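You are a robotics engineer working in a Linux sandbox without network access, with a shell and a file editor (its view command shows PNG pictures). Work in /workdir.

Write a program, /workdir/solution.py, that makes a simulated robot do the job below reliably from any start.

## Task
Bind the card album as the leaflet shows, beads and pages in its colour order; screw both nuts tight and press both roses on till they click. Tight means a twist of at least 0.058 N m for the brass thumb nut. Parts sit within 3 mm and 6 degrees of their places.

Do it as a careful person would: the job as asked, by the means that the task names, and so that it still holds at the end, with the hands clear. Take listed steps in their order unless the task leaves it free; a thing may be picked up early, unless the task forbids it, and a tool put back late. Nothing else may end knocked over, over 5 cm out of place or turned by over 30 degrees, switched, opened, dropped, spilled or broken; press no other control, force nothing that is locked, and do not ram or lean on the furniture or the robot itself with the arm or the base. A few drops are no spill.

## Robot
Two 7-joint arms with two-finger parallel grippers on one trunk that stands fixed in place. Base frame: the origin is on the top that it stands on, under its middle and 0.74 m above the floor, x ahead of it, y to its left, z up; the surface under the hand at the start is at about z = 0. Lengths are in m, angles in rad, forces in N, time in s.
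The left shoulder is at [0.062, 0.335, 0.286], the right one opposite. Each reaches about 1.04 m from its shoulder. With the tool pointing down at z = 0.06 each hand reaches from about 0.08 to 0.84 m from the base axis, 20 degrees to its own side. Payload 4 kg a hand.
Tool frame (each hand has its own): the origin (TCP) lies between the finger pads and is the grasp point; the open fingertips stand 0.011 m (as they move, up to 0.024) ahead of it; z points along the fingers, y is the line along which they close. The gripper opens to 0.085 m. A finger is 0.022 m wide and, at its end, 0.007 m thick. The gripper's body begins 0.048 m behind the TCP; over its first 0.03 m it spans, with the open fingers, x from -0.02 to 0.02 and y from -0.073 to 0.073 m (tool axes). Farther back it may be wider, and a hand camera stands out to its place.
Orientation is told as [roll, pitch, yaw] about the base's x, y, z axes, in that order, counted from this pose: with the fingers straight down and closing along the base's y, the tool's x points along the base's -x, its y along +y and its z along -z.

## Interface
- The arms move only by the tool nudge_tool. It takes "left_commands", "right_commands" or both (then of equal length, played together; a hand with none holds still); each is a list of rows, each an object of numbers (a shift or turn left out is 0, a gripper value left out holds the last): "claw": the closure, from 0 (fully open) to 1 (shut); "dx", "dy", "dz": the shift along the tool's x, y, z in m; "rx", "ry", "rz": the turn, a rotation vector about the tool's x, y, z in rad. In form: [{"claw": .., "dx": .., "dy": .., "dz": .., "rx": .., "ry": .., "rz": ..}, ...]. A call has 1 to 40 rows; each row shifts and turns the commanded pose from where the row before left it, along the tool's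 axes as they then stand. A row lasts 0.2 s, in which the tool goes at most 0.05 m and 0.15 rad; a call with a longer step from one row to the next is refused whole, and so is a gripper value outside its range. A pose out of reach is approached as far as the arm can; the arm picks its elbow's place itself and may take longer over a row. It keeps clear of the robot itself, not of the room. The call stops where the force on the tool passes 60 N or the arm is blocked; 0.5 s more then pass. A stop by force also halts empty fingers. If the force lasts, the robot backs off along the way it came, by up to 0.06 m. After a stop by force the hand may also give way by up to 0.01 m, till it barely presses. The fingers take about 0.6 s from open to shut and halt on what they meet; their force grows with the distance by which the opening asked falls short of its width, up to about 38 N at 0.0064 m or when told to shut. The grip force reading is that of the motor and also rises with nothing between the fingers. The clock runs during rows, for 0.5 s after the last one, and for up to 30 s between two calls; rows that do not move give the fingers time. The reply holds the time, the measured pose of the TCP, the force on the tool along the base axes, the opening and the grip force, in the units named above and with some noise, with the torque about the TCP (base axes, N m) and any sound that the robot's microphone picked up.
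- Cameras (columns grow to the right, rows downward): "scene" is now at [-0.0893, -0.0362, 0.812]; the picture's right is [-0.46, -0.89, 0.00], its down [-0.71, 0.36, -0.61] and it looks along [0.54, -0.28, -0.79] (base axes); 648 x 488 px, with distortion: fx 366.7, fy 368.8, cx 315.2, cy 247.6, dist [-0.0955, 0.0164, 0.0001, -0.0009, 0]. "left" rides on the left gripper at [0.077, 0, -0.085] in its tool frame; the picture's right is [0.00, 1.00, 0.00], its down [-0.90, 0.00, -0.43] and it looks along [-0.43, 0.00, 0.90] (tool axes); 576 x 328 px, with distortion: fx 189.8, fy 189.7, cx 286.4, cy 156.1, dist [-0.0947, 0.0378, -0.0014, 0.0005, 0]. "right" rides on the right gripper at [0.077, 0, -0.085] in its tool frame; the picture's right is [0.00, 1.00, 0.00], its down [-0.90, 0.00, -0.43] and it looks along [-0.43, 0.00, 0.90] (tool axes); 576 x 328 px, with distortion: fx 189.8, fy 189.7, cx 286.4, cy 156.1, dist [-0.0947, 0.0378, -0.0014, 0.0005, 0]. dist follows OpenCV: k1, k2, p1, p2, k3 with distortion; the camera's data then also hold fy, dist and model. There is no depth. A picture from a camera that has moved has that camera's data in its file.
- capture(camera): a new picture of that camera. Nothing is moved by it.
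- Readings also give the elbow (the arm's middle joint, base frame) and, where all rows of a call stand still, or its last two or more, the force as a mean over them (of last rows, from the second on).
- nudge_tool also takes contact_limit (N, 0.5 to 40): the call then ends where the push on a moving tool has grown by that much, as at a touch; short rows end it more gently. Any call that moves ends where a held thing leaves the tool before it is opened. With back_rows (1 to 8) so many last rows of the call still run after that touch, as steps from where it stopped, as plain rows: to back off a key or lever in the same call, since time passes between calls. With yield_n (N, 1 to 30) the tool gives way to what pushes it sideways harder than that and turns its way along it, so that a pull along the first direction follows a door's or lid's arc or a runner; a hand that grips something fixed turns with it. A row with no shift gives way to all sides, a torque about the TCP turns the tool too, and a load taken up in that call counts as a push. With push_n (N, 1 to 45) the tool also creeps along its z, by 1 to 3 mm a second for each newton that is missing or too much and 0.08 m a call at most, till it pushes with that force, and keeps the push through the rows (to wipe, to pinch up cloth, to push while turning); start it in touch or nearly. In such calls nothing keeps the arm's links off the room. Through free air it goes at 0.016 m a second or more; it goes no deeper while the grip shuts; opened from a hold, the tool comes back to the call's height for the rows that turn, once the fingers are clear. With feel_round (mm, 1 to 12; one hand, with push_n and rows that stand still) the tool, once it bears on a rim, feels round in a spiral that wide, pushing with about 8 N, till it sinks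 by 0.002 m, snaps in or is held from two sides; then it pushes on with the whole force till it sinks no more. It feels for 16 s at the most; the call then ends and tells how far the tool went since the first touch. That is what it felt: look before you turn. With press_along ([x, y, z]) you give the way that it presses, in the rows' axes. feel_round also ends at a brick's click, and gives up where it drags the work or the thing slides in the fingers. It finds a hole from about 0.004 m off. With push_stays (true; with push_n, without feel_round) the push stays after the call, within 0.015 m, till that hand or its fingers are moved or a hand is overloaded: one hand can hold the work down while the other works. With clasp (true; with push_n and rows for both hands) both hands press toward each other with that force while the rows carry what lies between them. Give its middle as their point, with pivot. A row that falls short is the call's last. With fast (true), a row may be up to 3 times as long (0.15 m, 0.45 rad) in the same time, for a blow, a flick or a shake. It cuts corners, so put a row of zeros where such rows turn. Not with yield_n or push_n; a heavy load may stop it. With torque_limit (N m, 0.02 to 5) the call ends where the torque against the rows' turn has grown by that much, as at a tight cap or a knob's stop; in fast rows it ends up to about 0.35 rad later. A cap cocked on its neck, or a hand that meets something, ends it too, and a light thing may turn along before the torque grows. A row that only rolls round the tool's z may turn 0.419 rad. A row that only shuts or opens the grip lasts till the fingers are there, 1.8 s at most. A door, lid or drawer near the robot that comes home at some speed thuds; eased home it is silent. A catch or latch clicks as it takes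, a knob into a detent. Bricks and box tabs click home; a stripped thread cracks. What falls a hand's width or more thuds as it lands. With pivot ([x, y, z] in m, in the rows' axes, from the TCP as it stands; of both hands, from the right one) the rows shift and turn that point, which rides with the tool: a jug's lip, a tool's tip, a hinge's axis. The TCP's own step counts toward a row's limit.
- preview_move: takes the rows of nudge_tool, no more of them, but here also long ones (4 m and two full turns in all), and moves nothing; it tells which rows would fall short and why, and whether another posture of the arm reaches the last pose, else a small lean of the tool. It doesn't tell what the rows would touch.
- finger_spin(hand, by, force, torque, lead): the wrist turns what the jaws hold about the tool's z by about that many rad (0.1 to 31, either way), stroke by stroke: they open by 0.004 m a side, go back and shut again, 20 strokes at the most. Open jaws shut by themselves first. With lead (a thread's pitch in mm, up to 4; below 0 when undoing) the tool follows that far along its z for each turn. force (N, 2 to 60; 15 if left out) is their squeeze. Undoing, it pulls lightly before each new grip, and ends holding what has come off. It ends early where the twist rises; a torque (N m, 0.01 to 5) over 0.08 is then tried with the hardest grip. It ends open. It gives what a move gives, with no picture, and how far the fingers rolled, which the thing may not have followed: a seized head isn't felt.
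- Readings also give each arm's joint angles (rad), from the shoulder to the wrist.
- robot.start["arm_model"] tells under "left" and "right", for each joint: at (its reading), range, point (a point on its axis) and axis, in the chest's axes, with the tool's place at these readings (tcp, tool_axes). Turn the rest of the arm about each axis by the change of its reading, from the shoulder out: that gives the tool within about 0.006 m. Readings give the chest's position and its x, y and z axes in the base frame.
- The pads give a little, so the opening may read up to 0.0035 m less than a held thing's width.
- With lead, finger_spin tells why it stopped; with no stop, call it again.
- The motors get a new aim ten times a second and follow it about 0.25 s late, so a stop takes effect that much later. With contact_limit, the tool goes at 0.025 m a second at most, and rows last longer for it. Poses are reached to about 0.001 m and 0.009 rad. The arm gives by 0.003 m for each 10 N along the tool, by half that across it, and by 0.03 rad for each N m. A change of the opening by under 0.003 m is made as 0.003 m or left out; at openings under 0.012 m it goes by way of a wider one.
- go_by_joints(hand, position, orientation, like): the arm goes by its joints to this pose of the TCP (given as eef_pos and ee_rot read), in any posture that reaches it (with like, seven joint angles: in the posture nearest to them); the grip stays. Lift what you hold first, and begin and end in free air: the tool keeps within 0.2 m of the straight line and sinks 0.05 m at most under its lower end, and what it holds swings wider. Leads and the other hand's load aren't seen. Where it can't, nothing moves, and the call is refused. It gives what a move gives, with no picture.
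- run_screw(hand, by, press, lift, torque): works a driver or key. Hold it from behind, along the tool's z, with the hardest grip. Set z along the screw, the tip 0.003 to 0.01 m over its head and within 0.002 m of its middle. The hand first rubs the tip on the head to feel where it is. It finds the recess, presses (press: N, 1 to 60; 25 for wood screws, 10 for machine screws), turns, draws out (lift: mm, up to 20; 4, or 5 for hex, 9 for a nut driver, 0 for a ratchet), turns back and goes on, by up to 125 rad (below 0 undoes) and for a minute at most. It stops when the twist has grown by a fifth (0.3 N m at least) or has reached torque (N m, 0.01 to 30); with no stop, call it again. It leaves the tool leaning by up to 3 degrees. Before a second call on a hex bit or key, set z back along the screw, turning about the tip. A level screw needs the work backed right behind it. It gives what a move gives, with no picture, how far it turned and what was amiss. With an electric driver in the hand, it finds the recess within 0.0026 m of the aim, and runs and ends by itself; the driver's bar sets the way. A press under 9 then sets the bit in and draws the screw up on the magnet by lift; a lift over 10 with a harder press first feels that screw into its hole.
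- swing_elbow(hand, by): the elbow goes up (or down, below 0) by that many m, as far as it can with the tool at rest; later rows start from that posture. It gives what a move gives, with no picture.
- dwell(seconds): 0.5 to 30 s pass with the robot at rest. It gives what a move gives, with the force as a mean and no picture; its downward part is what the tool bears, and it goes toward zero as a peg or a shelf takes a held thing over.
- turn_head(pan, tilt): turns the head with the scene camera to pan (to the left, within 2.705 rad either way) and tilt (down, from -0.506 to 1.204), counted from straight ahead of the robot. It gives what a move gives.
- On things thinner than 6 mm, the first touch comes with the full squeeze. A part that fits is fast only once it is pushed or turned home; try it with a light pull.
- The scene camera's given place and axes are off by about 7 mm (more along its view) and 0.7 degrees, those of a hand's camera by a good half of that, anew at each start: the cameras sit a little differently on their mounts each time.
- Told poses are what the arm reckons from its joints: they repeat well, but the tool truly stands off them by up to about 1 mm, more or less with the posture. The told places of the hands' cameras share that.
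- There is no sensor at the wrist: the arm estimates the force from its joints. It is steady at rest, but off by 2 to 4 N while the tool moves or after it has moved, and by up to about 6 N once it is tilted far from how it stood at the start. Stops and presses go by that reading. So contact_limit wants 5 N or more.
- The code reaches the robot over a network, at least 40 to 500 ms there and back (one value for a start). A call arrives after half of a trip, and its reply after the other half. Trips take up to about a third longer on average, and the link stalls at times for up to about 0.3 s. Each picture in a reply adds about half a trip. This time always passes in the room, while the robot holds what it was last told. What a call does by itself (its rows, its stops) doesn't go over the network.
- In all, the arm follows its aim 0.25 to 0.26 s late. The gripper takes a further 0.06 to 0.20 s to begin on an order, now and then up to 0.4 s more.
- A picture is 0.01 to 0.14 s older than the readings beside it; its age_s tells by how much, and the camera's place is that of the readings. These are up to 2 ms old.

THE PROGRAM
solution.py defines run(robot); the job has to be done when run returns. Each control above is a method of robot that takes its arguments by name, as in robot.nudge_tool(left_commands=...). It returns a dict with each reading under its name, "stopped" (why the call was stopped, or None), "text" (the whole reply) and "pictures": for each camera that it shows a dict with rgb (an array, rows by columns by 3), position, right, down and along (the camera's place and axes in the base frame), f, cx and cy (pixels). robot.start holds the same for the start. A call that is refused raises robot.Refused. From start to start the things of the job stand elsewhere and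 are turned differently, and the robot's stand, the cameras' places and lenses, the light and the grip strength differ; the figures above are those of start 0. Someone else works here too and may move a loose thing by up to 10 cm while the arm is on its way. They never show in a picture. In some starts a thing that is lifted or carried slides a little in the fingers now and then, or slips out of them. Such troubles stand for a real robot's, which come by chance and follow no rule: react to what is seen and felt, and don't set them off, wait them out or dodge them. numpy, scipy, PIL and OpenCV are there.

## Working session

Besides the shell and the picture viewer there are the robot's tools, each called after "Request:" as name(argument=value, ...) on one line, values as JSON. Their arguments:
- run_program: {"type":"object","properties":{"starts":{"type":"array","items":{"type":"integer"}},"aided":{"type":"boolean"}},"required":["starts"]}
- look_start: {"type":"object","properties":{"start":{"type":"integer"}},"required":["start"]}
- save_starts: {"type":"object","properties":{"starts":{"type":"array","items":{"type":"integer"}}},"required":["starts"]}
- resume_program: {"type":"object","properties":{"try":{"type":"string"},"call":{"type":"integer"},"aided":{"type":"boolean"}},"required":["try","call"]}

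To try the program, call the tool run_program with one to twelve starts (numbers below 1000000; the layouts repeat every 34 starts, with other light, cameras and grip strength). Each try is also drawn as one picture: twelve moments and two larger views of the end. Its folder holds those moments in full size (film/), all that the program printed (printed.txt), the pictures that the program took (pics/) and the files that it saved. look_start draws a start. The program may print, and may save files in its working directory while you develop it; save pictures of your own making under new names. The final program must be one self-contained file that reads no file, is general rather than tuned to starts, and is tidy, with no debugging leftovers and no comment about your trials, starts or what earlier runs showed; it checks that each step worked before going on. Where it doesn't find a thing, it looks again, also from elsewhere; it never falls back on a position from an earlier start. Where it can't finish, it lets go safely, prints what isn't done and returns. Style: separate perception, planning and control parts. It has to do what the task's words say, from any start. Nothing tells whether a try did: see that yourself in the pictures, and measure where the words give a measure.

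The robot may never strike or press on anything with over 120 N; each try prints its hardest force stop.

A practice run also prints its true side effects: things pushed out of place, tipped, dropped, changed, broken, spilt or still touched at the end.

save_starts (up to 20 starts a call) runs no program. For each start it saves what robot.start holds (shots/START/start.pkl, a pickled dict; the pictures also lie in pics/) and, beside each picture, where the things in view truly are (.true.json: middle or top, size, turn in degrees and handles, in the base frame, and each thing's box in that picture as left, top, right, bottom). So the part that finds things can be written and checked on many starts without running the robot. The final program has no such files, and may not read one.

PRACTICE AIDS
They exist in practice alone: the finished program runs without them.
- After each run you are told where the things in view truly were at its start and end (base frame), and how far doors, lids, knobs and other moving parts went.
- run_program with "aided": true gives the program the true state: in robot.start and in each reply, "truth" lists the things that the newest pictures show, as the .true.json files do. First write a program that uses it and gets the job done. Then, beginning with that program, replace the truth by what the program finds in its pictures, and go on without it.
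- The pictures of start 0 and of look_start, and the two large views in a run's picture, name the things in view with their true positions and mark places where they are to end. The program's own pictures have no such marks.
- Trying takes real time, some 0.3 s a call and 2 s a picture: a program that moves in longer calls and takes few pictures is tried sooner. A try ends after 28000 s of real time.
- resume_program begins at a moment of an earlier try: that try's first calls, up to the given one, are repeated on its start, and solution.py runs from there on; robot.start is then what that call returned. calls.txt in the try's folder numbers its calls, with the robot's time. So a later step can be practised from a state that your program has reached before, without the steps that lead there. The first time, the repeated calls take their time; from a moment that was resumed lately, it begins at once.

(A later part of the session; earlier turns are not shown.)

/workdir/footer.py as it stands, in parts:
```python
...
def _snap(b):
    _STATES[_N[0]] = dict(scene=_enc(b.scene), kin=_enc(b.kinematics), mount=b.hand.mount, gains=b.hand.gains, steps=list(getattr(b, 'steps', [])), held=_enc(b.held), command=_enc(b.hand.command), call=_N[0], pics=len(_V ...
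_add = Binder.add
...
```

```bash
cd /workdir && sed -i "s/list(getattr(b, 'steps', \[\]))/list(b.steps or [])/" footer.py && cat src/j_job.py
```

```text
# ======================================================================================
# Control: the job
# ======================================================================================

GRIP_LIFT = 0.0006  # a thing rises by so much as the fingers squeeze it
LEFT_HAND_REST = np.array([0.40, 0.13, 0.53])
SURVEY = [Pose(np.array(place), tool_axes(np.radians(yaw), lean)) for *place, yaw, lean in (
    (0.25, -0.19, 0.20, 0, 0), (0.41, -0.2, 0.17, 0, 0), (0.57, -0.2, 0.17, 0, 0), (0.55, -0.17, 0.15, -90, 0),
    (0.79, -0.2, 0.17, -179, 0.35), (0.66, -0.2, 0.17, -179, 0), (0.50, -0.2, 0.17, -179, 0))]


class GaveUp(Exception):
    pass


def note(*words):
    pass


class Handler:
    """Looks for the loose things, takes them and sets them down."""

    def __init__(self, robot):
        self.robot, self.hand = robot, Hand(robot, "right")
        self.kinematics = Kinematics(robot.start, "right")
        self.scene = self.planner = self.held = None
        self.random = np.random.default_rng()

    def make_ready(self):
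        """Takes the left hand out of the way, and brings the right elbow outward."""
        left = Hand(self.robot, "left")
        left.move(Pose(LEFT_HAND_REST, left.command.R))
        self.hand.take_posture(SURVEY[0], self.kinematics.inverse(SURVEY[0], USUAL_POSTURE, SWIVEL))

    def survey(self, shift):
        """Pictures of the whole mat, free of their colour cast."""
        views = []
        for pose in SURVEY:
            self.hand.move(pose.shifted(shift))
            views.append(self.hand.look())
        gains = colour_gains(views)
        self.hand.gains *= gains
        for view in views:
            view.rgb *= gains
        return views

    def read_order(self, table):
        """Faces the leaflet; returns its pose and the order of its beads and pages."""
        for x, y, z in ((0, -0.12, 0.19), (0.05, -0.14, 0.2), (-0.05, -0.12, 0.18), (0, -0.09, 0.19)):
            self.hand.move(Pose(np.array([table.mat.p[0] + x, y, z]), tool_axes(-np.pi / 2, 1.2)))
            view = self.hand.look()
            leaflet, score = find_leaflet(view, table)
            order = read_leaflet(view, leaflet) if score > 0.25 else None
            note("leaflet", score, order)
            if order:
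                return leaflet, order
        raise GaveUp("the leaflet could not be read")

    def explore(self):
        """Calibrates the camera, finds the things and reads the leaflet; returns its order."""
        for shift in (np.zeros(3), 0.03 * Y, -0.04 * Y):
            views = self.survey(shift)
            self.hand.mount, boards = calibrate(views)
            table = find_table(views, boards)
            if table and any(board.kind == "back cover" for board in boards):
                break
        else:
            raise GaveUp("the back cover could not be found on the mat")
        back = next(board for board in boards if board.kind == "back cover")
        boards.remove(back)
        leaflet, order = self.read_order(table)
        self.scene = Scene(table, leaflet, Album(Pose.level(*back.pose.p[:2], MAT_TOP, back.pose.yaw)), boards)
        self.planner = Planner(self.kinematics, self.scene)
        for view in views:
            self.scene.notice(view)
        return order

    def search(self):
        """Looks over the whole mat again, each time from a little elsewhere."""
        note("search")
        self.straighten()
        shift = self.random.uniform(-1, 1, 3) * [0.02, 0.05, 0.0]
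        for pose in SURVEY:
            if self.travel(pose.shifted(shift), FULL_OPENING):
                view = self.hand.look()
                self.scene.notice_boards(view, search=True)
                self.scene.notice(view)

    def route(self, goal):
        load = self.held.pose(underside(self.held.shape)) if self.held else np.zeros((0, 3))
        return self.planner.route(self.hand.command, self.hand.joints, goal, load)

    def travel(self, goal, opening=None):
        """Goes to the goal by way of the travelling height; returns whether it got there."""
        route = self.route(goal)
        if route is None or self.hand.follow(route[0], opening):
            return False
        error = goal.inverse() @ self.hand.pose
        if np.linalg.norm(error.p) > 0.003 or np.linalg.norm(rotation_vector(error.R)) > 0.02:
            note("fell short", error.p * 1e3, rotation_vector(error.R), self.hand.joints, route[1])
        return np.linalg.norm(error.p) < 0.005 and np.linalg.norm(rotation_vector(error.R)) < 0.05

    def straighten(self):
        """Brings the arm back to its usual posture if the elbow has wandered or the wrist has flipped."""
        hand = self.hand
        if hand.joints[5] < 0 or abs(self.kinematics.swivel(hand.joints) - SWIVEL) > 0.7:
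            note("straighten", hand.joints, self.kinematics.swivel(hand.joints))
            if not self.travel(Pose(HUB, tool_axes(lean_and_yaw(hand.pose.R)[1])), FULL_OPENING):
                hand.rise(HUB[2])
            all(hand.take_posture(self.kinematics.forward(joints)[0], joints)
                for joints in self.planner.way_back(hand.joints))
            note("straightened", hand.joints, self.kinematics.swivel(hand.joints))

    def first_grasp(self, thing, yaws=YAWS, leans=LEANS):
        """The best grasp that the arm can get to, and its lean."""
        grasps = self.planner.grasps(thing, yaws, leans, self.scene.album.pose.yaw)
        return next((grasp for grasp in grasps[:25] if self.route(grasp[0])), (None, None))

    def go_to_see(self, thing, grasp):
        """Brings the camera near the thing, with the hand turned as for the grasp or else any way."""
        upward = 0.2 if isinstance(thing.shape, Board) else 0.1
        yaw = lean_and_yaw(grasp.R)[1] if grasp else self.random.choice(YAWS)
        yaws = sorted(YAWS[::3], key=lambda other: abs(wrap(other - yaw)))
        choices = ([grasp.R] if grasp else []) + [tool_axes(yaw, lean) for lean in (0.0, 0.35, 0.7) for yaw in yaws]
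        poses = (viewpoint(axes, thing.middle, height, upward) for axes in choices for height in (TRAVEL_HEIGHT, 0.17))
        relief, points = Relief(self.scene, []), hand_points(FULL_OPENING)
        return any(self.travel(pose, FULL_OPENING) for pose in poses
                   if self.kinematics.reaches(pose.p, pose.R) and relief.clearance(pose(points)) > 0.015)

    def examine(self, thing, grasp):
        """Looks closely at a thing; returns what lies there and how, or None."""
        if not self.go_to_see(thing, grasp):
            return None
        view = self.hand.look()
        self.scene.notice(view)
        seen = nearest([other for other in self.scene.loose if isinstance(other.shape, type(thing.shape))],
                       thing.middle, 0.02)
        if seen is None:
            return None
        if isinstance(seen.shape, Round):
            fit = fit_part(view, seen, self.scene.table)
        else:
            pose = fit_pose([view], seen.shape, seen.pose, slack(0.003, 0.001, 0.03, 0.03))
            fit = Thing(seen.kind, pose, support([view], seen.shape, pose))
        note("examined", fit.kind, fit.pose.p, np.degrees(fit.pose.tilt), fit.score)
        seen.pose = fit.pose
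        return seen

    def take(self, thing, grasp):
        """Grips the thing and lifts it; returns whether it is in the hand."""
        hand, shape = self.hand, thing.shape
        above = 0.022 * Z
        if not self.travel(grasp.shifted(above), jaw_opening(shape)):
            return False
        view = hand.look()
        pose = fit_pose([view], shape, thing.pose, slack(0.002, 0.0002, 0, 0.02 * isinstance(shape, Board)), (3, 2, 1.5))
        shift = Thing(thing.kind, pose).handle[1].p - thing.handle[1].p
        note("hover", shift * 1e3, support([view], shape, pose), view.outline(shape, pose)[3])
        kind = thing.kind
        if shape is BEAD:
            thing.kind = name_bead(view, pose)
        if support([view], shape, pose) < 0.3 or np.linalg.norm(shift) > 0.004 or thing.kind != kind:
            hand.rise(TRAVEL_HEIGHT)
            return False
        grasp = grasp.shifted(shift * [1, 1, 0])
        hand.follow(line(hand.command, grasp, step=0.004), rest=0, contact_limit=TOUCH)
        in_hand = hand.pose.inverse() @ pose.shifted(GRIP_LIFT * Z)
        if hand.pose.p[2] < grasp.p[2] + 0.003:
            hand.set_opening(0.0)
            if self.grips(thing):
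                self.held = centred(Thing(thing.kind, in_hand))
                note("gripped", hand.opening, self.held.pose.p * 1e3, in_hand.p * 1e3)
                self.scene.loose.remove(thing)
                hand.rise(TRAVEL_HEIGHT)
                return self.still_holds()
            hand.set_opening(jaw_opening(shape))
        hand.rise(TRAVEL_HEIGHT)
        return False

    def grips(self, thing):
        handle = thing.handle[0]
        return handle.shoulder - 0.004 < self.hand.opening < np.hypot(2 * handle.radius, handle.height) + 0.001

    def still_holds(self):
        """Whether the thing is still in the hand; if not, it is looked for."""
        if self.held and not self.grips(self.held):
            note("lost", self.held.kind, self.hand.pose.p)
            self.held = None
            self.search()
        return self.held is not None

    def set_down(self, lean, reserved=()):
        """Puts the held thing on a free place of the mat, as near to flat as the lean allows."""
        hand, held = self.hand, self.held
        lean = best_landing(held, held.pose.R[:, 2], lean)[0]
        parkings = self.planner.parkings(held, held.pose, lean, hand.command, reserved)
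        parking = next((pose for pose in itertools.islice(parkings, 200)
                        if self.planner.is_easy_to_take(Thing(held.kind, pose @ held.pose)) and self.route(pose)), None)
        if parking is None:
            raise GaveUp(f"there is no room to set down the {held.kind}")
        arrived = self.travel(parking.shifted(0.014 * Z))
        if self.still_holds() and arrived:
            hand.lower_gently(parking.p[2] - 0.001)
            self.release()
            pose = parking @ held.pose
            if isinstance(held.shape, Round):
                pose = Pose.level(*Thing(held.kind, pose).middle[:2], MAT_TOP)
            self.scene.loose.append(Thing(held.kind, pose, 0.0))

    def release(self):
        self.hand.set_opening(jaw_opening(self.held.shape) - 0.003)
        self.held = None
        self.hand.rise(TRAVEL_HEIGHT)

    def make_room(self, board, in_hand, lean):
        """Moves small parts aside if the board could not be set down anywhere; returns whether it did."""
        lean, start = best_landing(board, in_hand.R[:, 2], lean)[0], self.hand.command
        if next(self.planner.parkings(board, in_hand, lean, start), None):
            return False
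        parts = [thing for thing in self.scene.loose if isinstance(thing.shape, Round)]
        places = [Thing(board.kind, pose @ in_hand) for pose in
                  self.planner.parkings(board, in_hand, lean, start, ignoring=parts)]

        def in_the_way(place):
            return [part for part in parts
                    if outside_rectangle(place.pose.inverse()(part.middle), BOARD_HALF) < part.shape.radius + 0.008]

        if not places:
            raise GaveUp(f"there is no room to set down the {board.kind}")
        place = min(places, key=lambda place: len(in_the_way(place)))
        for part in in_the_way(place):
            part = self.examine(part, self.first_grasp(part)[0])
            if part:
                self.bring_near(part, [place])
        return True

    def bring_near(self, thing, reserved=()):
        """Takes a thing however it can be taken, and sets it down where it is easier to take."""
        grasp, lean = self.first_grasp(thing)
        if grasp is None or isinstance(thing.shape, Board) and self.make_room(thing, grasp.inverse() @ thing.pose, lean):
            return
        note("bring near", thing.kind, np.degrees(lean_and_yaw(grasp.R)[1]), np.degrees(lean))
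        if self.take(thing, grasp):
            self.set_down(lean, reserved)

    def is_ready(self, thing):
        """Whether it lies flat on the mat."""
        return thing.pose.R[2, 2] > np.cos(0.04) and self.scene.table.off_mat(thing.middle) < -0.003

    def choose(self, kind, tried, misnamed):
        """The thing to try next, or None; if misnamed, a small part of any name will do."""
        small = isinstance(SHAPES[kind], Round)
        tries = {thing: sum(np.linalg.norm(thing.middle - place) < 0.02 for place in tried) + (thing.kind != kind)
                 for thing in self.scene.loose
                 if thing.kind == kind or misnamed and small and isinstance(thing.shape, Round)}

        def cost(thing):
            return (np.linalg.norm(thing.middle - self.scene.album.pose.p) + 0.2 * (not self.is_ready(thing))
                    + 10 * self.scene.table.off_mat(thing.middle).clip(0) + tries[thing])

        return min((thing for thing in tries if tries[thing] < 2), key=cost, default=None)

    def fetch(self, kind, spins):
        """Takes a thing of this kind from straight above; a board with the hand at one of these angles to it."""
        for searches in range(4):
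            if searches:
                self.search()
            tried = []
            while len(tried) < 8 and (thing := self.choose(kind, tried, searches > 0)):
                self.straighten()
                again = any(np.linalg.norm(thing.middle - place) < 0.02 for place in tried)
                tried.append(thing.middle)
                thing = self.examine(thing, None if again else self.upright_grasp(thing, spins) or self.first_grasp(thing)[0])
                if thing and thing.kind == kind:
                    grasp = self.upright_grasp(thing, spins)
                    if grasp is None:
                        self.bring_near(thing)
                    elif self.take(thing, grasp):
                        return
        raise GaveUp(f"no {kind} could be taken")

    def upright_grasp(self, thing, spins):
        if not self.is_ready(thing):
            return None
        if isinstance(thing.shape, Round):
            return self.first_grasp(thing, YAWS, [0.0])[0]
        grasps = (self.first_grasp(thing, [thing.pose.yaw + spin], [0.0])[0] for spin in spins)
        return next((grasp for grasp in grasps if grasp), None)


class Binder(Handler):
    """Puts the album together."""

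    def __init__(self, robot):
        super().__init__(robot)
        self.steps = None

    def spins(self):
        """The angles to the album at which the hand can work over it, the squarest first."""
        album = self.scene.album
        spins = [spin for spin in SPINS if all(
            self.route(Pose(album.pose(place + 0.05 * Z), tool_axes(album.pose.yaw + spin + more)))
            for place, more in ((POSTS[0], 0.08), (POSTS[1], -0.08)))]
        if not spins:
            raise GaveUp("the album lies out of reach")
        return spins

    def inspect(self, spin):
        """Looks at the album from over its button, and from higher if it has moved; returns the picture."""
        album = self.scene.album
        for height in (TRAVEL_HEIGHT, TRAVEL_HEIGHT, 0.26, TRAVEL_HEIGHT, 0.3, TRAVEL_HEIGHT):
            before = album.pose
            over = Pose(before(BUTTON), tool_axes(before.yaw + spin)).at_height(height)
            if self.travel(over, FULL_OPENING):
                view = self.hand.look()
                found = album.locate(view)
                note("album", found, (album.pose.p - before.p) * 1e3, np.degrees(wrap(album.pose.yaw - before.yaw)),
                     support([view], album.posts(), album.pose))
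                if found and height == TRAVEL_HEIGHT and np.linalg.norm(album.pose.p - before.p) < 0.01:
                    return view
        raise GaveUp(f"the {album.top().kind} is not where it belongs")

    def measure_held(self, view):
        """Finds how the thing sits in the fingers; returns whether it sits well enough to go on."""
        held = self.held
        fit = fit_held(view, held)
        note("held", (fit.pose.p - held.pose.p) * 1e3, rotation_vector(fit.pose.R @ held.pose.R.T) * 1e3, fit.score)
        if fit.score > (0.6 if isinstance(held.shape, Board) else 0.25):
            held.pose = fit.pose
            return held.pose.tilt < 0.2
        return False

    def over_seat(self, seat, height, spin):
        """The tool's pose that holds the thing level over its seat, at this height in the album."""
        album, held = self.scene.album, self.held
        goal = album.pose @ seat.at_height(height)
        if isinstance(held.shape, Board):
            return goal @ held.pose.inverse()
        axes = tool_axes(album.pose.yaw + spin)
        axes = turn_onto(axes @ held.pose.R[:, 2], Z) @ axes
        return Pose(goal.p - axes @ held.pose.p, axes)

    def hover(self, seat, height, spin):
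        """Brings the held thing beside its pins and looks; returns the picture if the thing sits well."""
        shape = self.held.shape
        aside = self.scene.album.pose.R @ X * (0.022 if isinstance(shape, Board) else shape.radius)
        arrived = self.travel(self.over_seat(seat, height, spin).shifted(aside))
        view = self.hand.look() if self.still_holds() and arrived else None
        return view if view and self.measure_held(view) else None

    def line_up(self, seat, tip, spin):
        """Brings the held thing just over pins whose tips are at this height; returns whether it is there."""
        hand, album, board = self.hand, self.scene.album, isinstance(self.held.shape, Board)
        view = self.hover(seat, tip + 0.008, spin)
        if view is None:
            return False
        before = album.pose(POSTS)
        view = view.without(Thing(self.held.kind, view.tool @ self.held.pose).bodies(0.0005) + album.caps())
        score = album.refine(view, Stud(seat.p) if self.held.kind == "rose" else album.posts())
        note("posts", score, ((album.pose(POSTS) - before) @ album.pose.R)[:, :2].ravel() * 1e3)
        if score < 0.35:
            return False
        goal = self.over_seat(seat, tip + 0.003, spin)
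        hand.approach(goal, self.held.pose(POSTS if board else np.zeros((1, 3))))
        note("lined up", (hand.pose.p - goal.p) * 1e3, rotation_vector(hand.pose.R @ goal.R.T) * 1e3)
        return True

    def sink_to(self, depth, seat, spin):
        """Lowers the held thing this far past the posts' tips; returns whether it went."""
        hand = self.hand
        went = hand.press_down(self.over_seat(seat, POST_TOP - depth, spin).p[2], TOUCH)
        if went and isinstance(self.held.shape, Board):
            self.measure_held(hand.look())
            holes = (hand.pose @ self.held.pose)(POSTS)[:, 2] - MAT_TOP - POST_TOP
            note("holes", holes * 1e3)
            return holes.max() < 0.004 - depth
        return went

    def thread(self, seat, spin):
        """Slides the held bead or board down the posts; returns whether it has reached its seat."""
        if not self.sink_to(0.0065, seat, spin):
            note("missed the tips", (self.hand.pose.p - self.over_seat(seat, POST_TOP, spin).p) * 1e3)
            return False
        step = self.over_seat(seat, POST_TOP - THREAD_LENGTH, spin).p[2]
        self.hand.circle_down(step + 0.001, step - 0.003)
        if not self.sink_to(min(0.0145, POST_TOP - seat.p[2] + 0.001), seat, spin):
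            note("caught on the step", (self.hand.pose.p - self.over_seat(seat, POST_TOP, spin).p) * 1e3)
            return False
        handle = (self.hand.pose @ self.held.pose)(BUTTON * isinstance(self.held.shape, Board))
        seated = self.hand.pose.p[2] - handle[2] + MAT_TOP + seat.p[2]
        done = self.hand.press_down(seated - 0.001, 8.0)
        note("threaded", done, (self.hand.pose.p[2] - seated) * 1e3, self.hand.read("wrist_force"))
        return done

    def start_nut(self, seat, spin):
        """Sets the held nut on its post and gives it its first turns; returns whether it went on."""
        hand, tip = self.hand, self.over_seat(seat, POST_TOP, spin).p[2]
        hand.lower_gently(tip - 0.007, 5.0)
        if hand.pose.p[2] > tip - 0.0025:
            hand.circle_down(tip, tip - 0.0035)
        note("nut touch", (hand.pose.p[2] - tip) * 1e3)
        if hand.pose.p[2] > tip - 0.0025:
            return False
        hand.twist(17.0)
        return True

    def tighten(self, nut):
        """Screws a started nut down till it is tight, with a look at the album between the turns."""
        album, hand = self.scene.album, self.hand
        for angle in (11.0,) + (3.0,) * 7:
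            self.straighten()
            spin = self.spins()[0]
            grip = Pose(album.pose(nut.pose(Z * (0.0055 + fingertip(2 * NUT.radius)))), tool_axes(album.pose.yaw + spin))
            if self.travel(grip.shifted(0.015 * Z), jaw_opening(NUT)):
                hand.lower_gently(grip.p[2])
                tight = hand.pose.p[2] < grip.p[2] + 0.003 and hand.twist(angle)
                hand.rise(TRAVEL_HEIGHT)
                if album.is_seated(self.inspect(spin), nut) and tight:
                    return
        raise GaveUp("a nut could not be screwed tight")

    def press_on(self, seat, spin):
        """Presses the held rose onto its stud; returns whether it clicked."""
        hand, home = self.hand, self.over_seat(seat, seat.p[2], spin).p[2]

        def clicked():
            note("rose", (hand.pose.p - self.over_seat(seat, seat.p[2], spin).p) * 1e3, hand.read("wrist_force"), hand.heard.strip(), hand.reading["stopped"])
            return "snap" in hand.heard or "click" in hand.heard

        def on_stud():
            return hand.pose.p[2] < home + STUD_HEIGHT / 2

        hand.heard = ""
        hand.lower_gently(home - 0.002, 5.0)
        if not clicked() and not on_stud():
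            hand.follow([], rest=10, push_n=30, feel_round=3)
        for force in (15, 28, 40):
            if not clicked() and on_stud():
                hand.lower_gently(home - 0.018, force)
        return clicked()

    def put_on(self, seat, spin):
        """Fits the held thing to the album and lets go of it; returns whether it did."""
        kind = self.held.kind
        fit = {"nut": self.start_nut, "rose": self.press_on}.get(kind, self.thread)
        tip = seat.p[2] + STUD_HEIGHT if kind == "rose" else POST_TOP
        if isinstance(self.held.shape, Board) and not self.hover(seat, tip + 0.05, spin):
            return False
        for _ in range(3):
            if not self.line_up(seat, tip, spin):
                break
            if fit(seat, spin):
                self.release()
                return True
            self.hand.rise(TRAVEL_HEIGHT, step=0.008)
        return False

    def add(self, kind, index):
        """Fetches the first or second thing of a kind, puts it on and sees that it is there."""
        album = self.scene.album
        for _ in range(5):
            self.straighten()
            spins, thing = self.spins(), Thing(kind, album.seat(kind, index))
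            self.fetch(kind, spins)
            if self.put_on(thing.pose, spins[0]):
                album.fitted.append(thing)
                if album.is_seated(self.inspect(spins[0]), thing, 0.007 if kind == "nut" else 0.003):
                    return self.tighten(thing) if kind == "nut" else None
                album.fitted.pop()
                self.search()
            elif self.still_holds():
                self.set_down(0.0)
            self.inspect(spins[0])
        raise GaveUp(f"the {kind} could not be fitted")

    def bind(self):
        self.make_ready()
        order = self.explore()
        self.steps = [(kind, index) for kind in order + ["front cover", "nut", "rose"]
                      for index in range(1 if isinstance(SHAPES[kind], Board) else 2)]
        self.straighten()
        self.inspect(self.spins()[0])
        self.work()

    def work(self):
        while self.steps:
            self.add(*self.steps[0])
            self.steps.pop(0)

    def stand_clear(self):
        """Sets down what the hand may still hold, and lifts it well clear."""
        if self.held:
            try:
                self.set_down(0.0)
            except GaveUp:
                pass
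        if self.held:
            self.hand.lower_gently(MAT_TOP)
            self.release()
        self.hand.rise(max(self.hand.pose.p[2], 0.22))


def run(robot):
    binder = Binder(robot)
    try:
        binder.bind()
    except (GaveUp, robot.Refused) as reason:
        left = ", ".join(kind for kind, _ in binder.steps) if binder.steps else "the whole album"
        print(f"Not finished, as {reason}. Not done: {left}.")
    else:
        print("The album is bound: both nuts came tight and both roses clicked.")
    binder.stand_clear()
```

```bash
cd /workdir && cat src/a_base.py src/b_shapes.py src/c_view.py
```

```text
"""Binds the card album with the right arm, in the order that its leaflet shows."""

import copy
import functools
import itertools
from dataclasses import dataclass, field

import cv2
import numpy as np
from scipy.ndimage import binary_fill_holes
from scipy.spatial.transform import Rotation

# ======================================================================================
# Geometry
# ======================================================================================

X, Y, Z = np.eye(3)
TOOL_DOWN = np.diag([-1.0, 1.0, -1.0])


def unit(v):
    return v / np.linalg.norm(v, axis=-1, keepdims=True)


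def wrap(angle):
    return (angle + np.pi) % (2 * np.pi) - np.pi


def turn(rotation_vector):
    return cv2.Rodrigues(np.asarray(rotation_vector, float))[0]


def rotation_vector(matrix):
    return Rotation.from_matrix(matrix).as_rotvec()


def turn_onto(a, b):
    """The least rotation that takes the unit vector a to b."""
    axis = np.cross(a, b)
    return turn(axis * np.arctan2(np.linalg.norm(axis), a @ b) / (np.linalg.norm(axis) + 1e-12))


@dataclass(frozen=True)
class Pose:
    """A place p and axes R (as columns)."""

    p: np.ndarray
    R: np.ndarray = field(default_factory=lambda: np.eye(3))

    @staticmethod
    def level(x, y, z, yaw=0.0):
        return Pose(np.array([x, y, z], float), turn(Z * yaw))

    def __call__(self, points):
        return np.asarray(points) @ self.R.T + self.p

    def __matmul__(self, other):
        return Pose(self(other.p), self.R @ other.R)

    def inverse(self):
        return Pose(-self.R.T @ self.p, self.R.T)

    def shifted(self, shift):
        return Pose(self.p + shift, self.R)

    def at_height(self, z):
        return self.shifted(Z * (z - self.p[2]))

    def adjusted(self, step):
        """Shifted by step[:3] and turned about its own place by step[3:]."""
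        return Pose(self.p + step[:3], turn(step[3:]) @ self.R)

    def towards(self, other, share):
        spin = rotation_vector(other.R @ self.R.T)
        return self.adjusted(share * np.r_[other.p - self.p, spin])

    @property
    def yaw(self):
        return np.arctan2(self.R[1, 0], self.R[0, 0])

    @property
    def tilt(self):
        """The angle between its z and the vertical, whichever end is up."""
        return np.arccos(min(1.0, abs(self.R[2, 2])))


def tool_axes(yaw, lean=0.0):
    """Fingers down, turned by yaw; a positive lean brings the camera's side up."""
    return turn(Z * yaw) @ TOOL_DOWN @ turn(Y * lean)


def ring(radius, centre=(0, 0, 0), count=24):
    angles = np.arange(count) * 2 * np.pi / count
    return np.c_[radius * np.cos(angles), radius * np.sin(angles), np.zeros(count)] + centre


def prism(centre, radius, height, count=12):
    return np.vstack([ring(radius, centre, count), ring(radius, centre + height * Z, count)])


def corners_of(x0, x1, y0, y1, z=0.0):
    return np.array([[x0, y0, z], [x1, y0, z], [x1, y1, z], [x0, y1, z]])


def lattice(*axes):
    return np.stack(np.meshgrid(*axes, indexing="ij"), -1).reshape(-1, len(axes))


def outside_rectangle(local, half):
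    """The signed distance of points from a rectangle about the origin."""
    excess = np.abs(local[..., :2]) - half
    return np.linalg.norm(np.maximum(excess, 0), axis=-1) + np.minimum(excess.max(-1), 0)


# ======================================================================================
# The things of the job and the gripper (metres; a thing's origin is its underside's middle)
# ======================================================================================

MAT_TOP = 0.006
BOARD_HALF = np.array([0.0625, 0.06])  # the spine lies at -x
POSTS = np.array([[-0.05, -0.036, 0.0], [-0.05, 0.036, 0.0]])
POST_TOP, POST_RADIUS, POST_TIP_RADIUS, THREAD_LENGTH = 0.077, 0.0025, 0.0016, 0.008
HOLE_RADIUS = 0.0035
BUTTON = np.array([0.0364, 0.012, 0.0])
BUTTON_RADIUS, BUTTON_HEIGHT = 0.011, 0.010
STUDS = np.array([[-0.0044, -0.0354, 0.0], [0.0365, -0.0354, 0.0]])
STUD_RADIUS, STUD_HEIGHT = 0.0023, 0.0067


def circle_edges(radius, centre, count=24):
    """The points of a level circle, and their tangents."""
    return ring(radius, centre, count), np.cross(Z, ring(1.0, count=count))


def rectangle_edges(x0, x1, y0, y1, z, spacing=0.006):
    corners = corners_of(x0, x1, y0, y1, z)
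    sides = [np.linspace(start, end, int(np.linalg.norm(end - start) / spacing) + 2)[1:-1]
             for start, end in zip(corners, np.roll(corners, -1, 0))]
    return joined([(side, np.tile(unit(side[-1] - side[0]), (len(side), 1))) for side in sides])


def facing(edges, eye):
    """How squarely the wall under each edge point faces the eye, as a cosine."""
    points, tangents = edges
    return (unit(eye - points) * np.cross(tangents, Z)).sum(1)


def only(edges, chosen):
    return edges[0][chosen], edges[1][chosen]


def flank_edges(radius, centre, heights, eye):
    """The two straight silhouette lines of an upright cylinder."""
    toward = (eye - centre)[:2]
    distance = np.linalg.norm(toward)
    if distance < 1.5 * radius:
        return np.zeros((0, 3)), np.zeros((0, 3))
    angles = np.arctan2(toward[1], toward[0]) + np.array([-1, 1]) * np.arccos(radius / distance)
    angle, height = lattice(angles, heights).T
    points = np.c_[radius * np.cos(angle), radius * np.sin(angle), height] + centre
    return points, np.tile(Z, (len(points), 1))


def joined(edges):
    return tuple(np.vstack(part) for part in zip(*edges))


@dataclass(frozen=True)
class Board:
    """A page or cover, with a light inlay and a button to hold it by."""

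    height: float
    inlay: tuple
    punched: bool = True

    def edges(self, eye):
        (x, y), top = BOARD_HALF, self.height
        rim = rectangle_edges(-x, x, -y, y, top)
        button = circle_edges(BUTTON_RADIUS, BUTTON + top * Z)
        button[0][facing(button, eye) < 0, 2] += BUTTON_HEIGHT
        holes = [circle_edges(HOLE_RADIUS, centre + top * Z, 12) for centre in POSTS if self.punched]
        return joined([only(rim, facing(rim, eye) < 0.2), rectangle_edges(*self.inlay, top), button, *holes])


@dataclass(frozen=True)
class Round:
    """A bead, nut or rose; its flank runs from its foot to its shoulder."""

    radius: float
    shoulder: float
    height: float
    bore: float = 0.0
    foot: float = 0.0

    def edges(self, eye):
        edges = [flank_edges(self.radius, np.zeros(3), np.linspace(self.foot, self.shoulder, 6)[1:-1], eye)]
        for level, face_seen in ((self.shoulder, eye[2] > self.shoulder), (self.foot, eye[2] < self.foot)):
            rim = circle_edges(self.radius, level * Z, 32)
            edges.append(only(rim, face_seen | (facing(rim, eye) > 0.15)))
            if face_seen and self.bore:
                edges.append(circle_edges(self.bore, level * Z, 16))
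        return joined(edges)


@dataclass(frozen=True)
class Posts:
    """The back cover's posts with their tapered tips; so much of them is bare."""

    bare: float

    def edges(self, eye):
        edges = []
        for place in POSTS:
            shoulder = circle_edges(POST_RADIUS, place + (POST_TOP - 0.002) * Z, 12)
            edges += [circle_edges(POST_TIP_RADIUS, place + POST_TOP * Z, 16),
                      only(shoulder, np.abs(facing(shoulder, eye)) < 0.25),
                      flank_edges(POST_RADIUS, place, POST_TOP - np.linspace(0.003, self.bare, 8), eye)]
        return joined(edges)


@dataclass(frozen=True)
class Stud:
    """The ball head of the stud that stands at this place."""

    foot: np.ndarray

    def edges(self, eye):
        centre = self.foot + (STUD_HEIGHT - STUD_RADIUS) * Z
        outline = Pose(centre, turn_onto(Z, unit(eye - centre)))
        points, tangents = circle_edges(STUD_RADIUS, np.zeros(3))
        return outline(points), tangents @ outline.R.T


PAGE = Board(0.0025, (-0.0271, 0.0554, -0.0533, 0.0533))
BACK_COVER = Board(0.0045, (-0.0292, 0.0576, -0.0545, 0.0545), punched=False)
FRONT_COVER = Board(0.0035, (-0.0292, 0.0576, 0.0288, 0.0554))
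BEAD = Round(0.0085, 0.010, 0.010, 0.003)
NUT = Round(0.0125, 0.012, 0.013, foot=0.0038)
ROSE = Round(0.0135, 0.0085, 0.016)
KNOB = Round(BUTTON_RADIUS, BUTTON_HEIGHT, BUTTON_HEIGHT)
SHAPES = {"back cover": BACK_COVER, "front cover": FRONT_COVER, "nut": NUT, "rose": ROSE,
          "pink bead": BEAD, "white bead": BEAD,
          "green page": PAGE, "blue page": PAGE, "yellow page": PAGE, "purple page": PAGE}


def fingertip(opening):
    """How far the fingertips stand ahead of the TCP."""
    return np.sqrt(0.057**2 - (opening / 2 - 0.006) ** 2) - 0.033


def finger_boxes(opening):
    """The fingers, their links and the palm as boxes in the tool frame: a low and a high corner each."""
    tip, side = fingertip(opening), opening / 2
    finger = [[[-0.011, side, tip - 0.038], [0.011, side + 0.007, tip]],
              [[-0.008, side, tip - 0.05], [0.008, side + 0.013, tip - 0.009]],
              [[-0.016, side, tip - 0.07], [0.016, side + 0.033, tip - 0.043]],
              [[-0.02, 0.007, -0.1], [0.02, side / 4 + 0.062, tip - 0.068]]]
    mirrored = np.sort(np.array(finger) * [1, -1, 1], axis=1)
    return np.concatenate([finger, mirrored, [[[-0.03, -0.04, -0.1], [0.03, 0.04, -0.056]]]])


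CAMERA_IN_TOOL = np.array([0.077, 0.0, -0.085])
WRIST_BOXES = np.array([[[-0.04, -0.045, -0.16], [0.04, 0.045, -0.075]],
                        [[-0.048, -0.048, -0.36], [0.048, 0.048, -0.16]],
                        [[0.03, -0.065, -0.13], [0.1, 0.065, -0.075]]])


# ======================================================================================
# Perception: pictures and edge fits
# ======================================================================================

EDGE_CONTRAST = 10.0  # grey levels a pixel from which an edge counts in full
SHADES = {"mat": (-0.34, -0.22), "wood": (0.18, -0.30), "paper": (0.05, -0.17), "cover": (0.55, 0.09),
          "green page": (-0.20, -0.28), "blue page": (-0.19, 0.19), "yellow page": (0.17, -0.76),
          "purple page": (0.31, 0.33)}


def chroma(rgb):
    """Red and blue against green, which shadows hardly change."""
    logs = np.log(rgb + 6)
    return logs[..., ::2] - logs[..., 1:2]


def colour_gains(views):
    """The factors that take the colour cast out of pictures that show much of the green mat."""
    shades = np.vstack([chroma(view.rgb[(view.clear > 0) & (view.rgb[..., 1] > 35)][::7]) for view in views])
    red, blue = SHADES["mat"] - np.median(shades[(shades[:, 0] < -0.05) & (shades[:, 1] < 0.15)], 0)
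    return np.exp([red, 0.0, blue]).astype(np.float32)


class View:
    """A picture of the hand camera, with the hand as it stood."""

    def __init__(self, picture, tool, opening, mount, gains):
        self.rgb = picture["rgb"].astype(np.float32) * gains
        self.focal = np.array([picture["f"], picture.get("fy", picture["f"])])
        self.middle = np.array([picture["cx"], picture["cy"]])
        self.distortion = np.array(picture.get("dist", np.zeros(5)), float)
        axes = np.column_stack([picture[name] for name in ("right", "down", "along")])
        self.told = Pose(np.array(picture["position"]), axes)
        self.remount(mount)
        self.tool = tool
        smooth = cv2.GaussianBlur(self.rgb, (0, 0), 0.6)
        du, dv = (cv2.Sobel(smooth, cv2.CV_32F, *order, scale=0.125) for order in ((1, 0), (0, 1)))
        self.structure = np.dstack([(du * du).sum(2), (du * dv).sum(2), (dv * dv).sum(2)])
        self.clear = np.ones(self.rgb.shape[:2], np.uint8)
        self.clear = self.without([tool(lattice(*np.linspace(low - 0.001, high + 0.001, 4).T))
                                   for low, high in finger_boxes(opening)]).clear

    def remount(self, mount):
        """Corrects the told place of the camera by a shift and turn in its own axes."""
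        self.camera = self.told @ Pose(mount[:3], turn(mount[3:]))

    def without(self, bodies):
        """This view less the pixels that show these convex bodies, each a set of points."""
        view = copy.copy(self)
        view.clear = self.clear.copy()
        for points in bodies:
            pixels = np.clip(self.project(points), -3000, 3000)
            cv2.fillConvexPoly(view.clear, cv2.convexHull(np.round(pixels).astype(np.int32)), 0)
        return view

    def project(self, points):
        local = (points - self.camera.p.astype(points.dtype)) @ self.camera.R.astype(points.dtype)
        x, y = np.moveaxis(local[..., :2] / np.maximum(local[..., 2:], 1e-3), -1, 0)
        k1, k2, p1, p2, k3 = self.distortion.tolist()
        r2 = np.minimum(x * x + y * y, 4.0)
        scale = 1 + r2 * (k1 + r2 * (k2 + r2 * k3)) + 2 * np.clip(p1 * y + p2 * x, -0.05, 0.05)
        return np.stack([x * scale + p2 * r2, y * scale + p1 * r2], -1) * self.focal + self.middle

    def sample(self, image, pixels):
        flat = pixels.reshape(-1, pixels.shape[-2], 2).astype(np.float32)
        values = cv2.remap(image, flat, None, cv2.INTER_LINEAR)
        return values.reshape(pixels.shape[:-1] + image.shape[2:])

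    def sees(self, points):
        return self.sample(self.clear, self.project(points)) > 0

    def colours(self, points):
        return self.sample(self.rgb, self.project(points))

    def outline(self, shape, pose):
        """The edges of a shape that are in view: its own points, their pixels and normals."""
        points, tangents = shape.edges(pose.inverse()(self.camera.p))
        pixels = self.project(pose(points))
        along = unit(self.project(pose(points + 1e-4 * tangents)) - pixels + 1e-9)
        seen = self.sample(self.clear, pixels) > 0
        return points[seen], pixels[seen], along[seen] @ [[0, -1], [1, 0]], seen.mean()

    def edge_support(self, pixels, normals):
        """From 0 to 1, how plainly the picture has an edge across each normal."""
        uu, uv, vv = np.moveaxis(self.sample(self.structure, pixels), -1, 0)
        a, b = np.moveaxis(normals, -1, 0)
        across = np.maximum(uu * a * a + 2 * uv * a * b + vv * b * b, 0)
        strength = np.sqrt(across)
        return strength / np.hypot(strength, EDGE_CONTRAST) * (across / (uu + vv + 1e-3)) ** 2

    def nearest_edges(self, pixels, normals, reach):
        """The offset of the best edge along each normal, and a weight for it."""
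        steps = np.arange(-reach - 1, reach + 1.01, 0.5)
        profile = self.sample(self.rgb, pixels[:, None] + steps[:, None] * normals[:, None])
        slope = np.linalg.norm(profile[:, 2:] - profile[:, :-2], axis=2)
        before, here, after = slope[:, :-2], slope[:, 1:-1], slope[:, 2:]
        steps = steps[2:-2]
        peaks = here * (here >= before) * (here > after)
        best = (np.sqrt(peaks) * np.exp(-0.5 * (steps / reach) ** 2)).argmax(1)
        before, here, after, peak = (a[np.arange(len(best)), best] for a in (before, here, after, peaks))
        refinement = 0.25 * (before - after) / np.minimum(before - 2 * here + after, -1e-3)
        return steps[best] + np.clip(refinement, -0.25, 0.25), peak / np.hypot(peak, 2 * EDGE_CONTRAST)


class EdgeMatch:
    """The edges of a shape at a pose, each paired with the nearest one in a picture."""

    def __init__(self, view, shape, pose, reach):
        self.view, self.tolerance = view, 0.4 * reach
        self.points, pixels, self.normals, _ = view.outline(shape, pose)
        offsets, self.weights = view.nearest_edges(pixels, self.normals, reach) if len(pixels) else ([], [])
        self.targets = pixels + np.reshape(offsets, (-1, 1)) * self.normals

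    def misfit(self, pose):
        """The distances between the pairs, and weights that fade for stray edges."""
        error = ((self.view.project(pose(self.points)) - self.targets) * self.normals).sum(1) / self.tolerance
        return np.array([error, self.weights / (1 + error**2) ** 2])


def solve(residuals, spread, start):
    """Gauss-Newton steps from start, for unknowns expected within their spread of zero."""
    x, nudges = start.copy(), 1e-3 * np.diag(spread)
    for _ in range(4):
        error, weight = residuals(x)
        slopes = np.array([residuals(x + nudge)[0] - error for nudge in nudges]) * 1e3
        step = np.linalg.solve((slopes * weight) @ slopes.T + np.eye(len(x)),
                               (slopes * weight) @ error + x / spread)
        x -= step * spread
    return x


def slack(shift, rise, tilt, spin):
    return np.array([shift, shift, rise, tilt, tilt, spin]) + 1e-6


def fit_pose(views, shape, guess, spread, reaches=(4, 2, 1.5)):
    """The pose near the guess at which the shape's edges lie on those of the pictures."""
    step = np.zeros(6)
    for reach in reaches:
        matches = [EdgeMatch(view, shape, guess.adjusted(step), reach) for view in views]
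        step = solve(lambda x: np.hstack([match.misfit(guess.adjusted(x)) for match in matches]), spread, step)
    return guess.adjusted(step)


def support(views, shape, pose):
    """From 0 to 1, how well the pictures bear out the shape at this pose."""
    outlines = [(view, *view.outline(shape, pose)[1:3]) for view in views]
    values = [view.edge_support(pixels, normals) for view, pixels, normals in outlines if len(pixels)]
    return np.concatenate(values).mean() if values else 0.0
```

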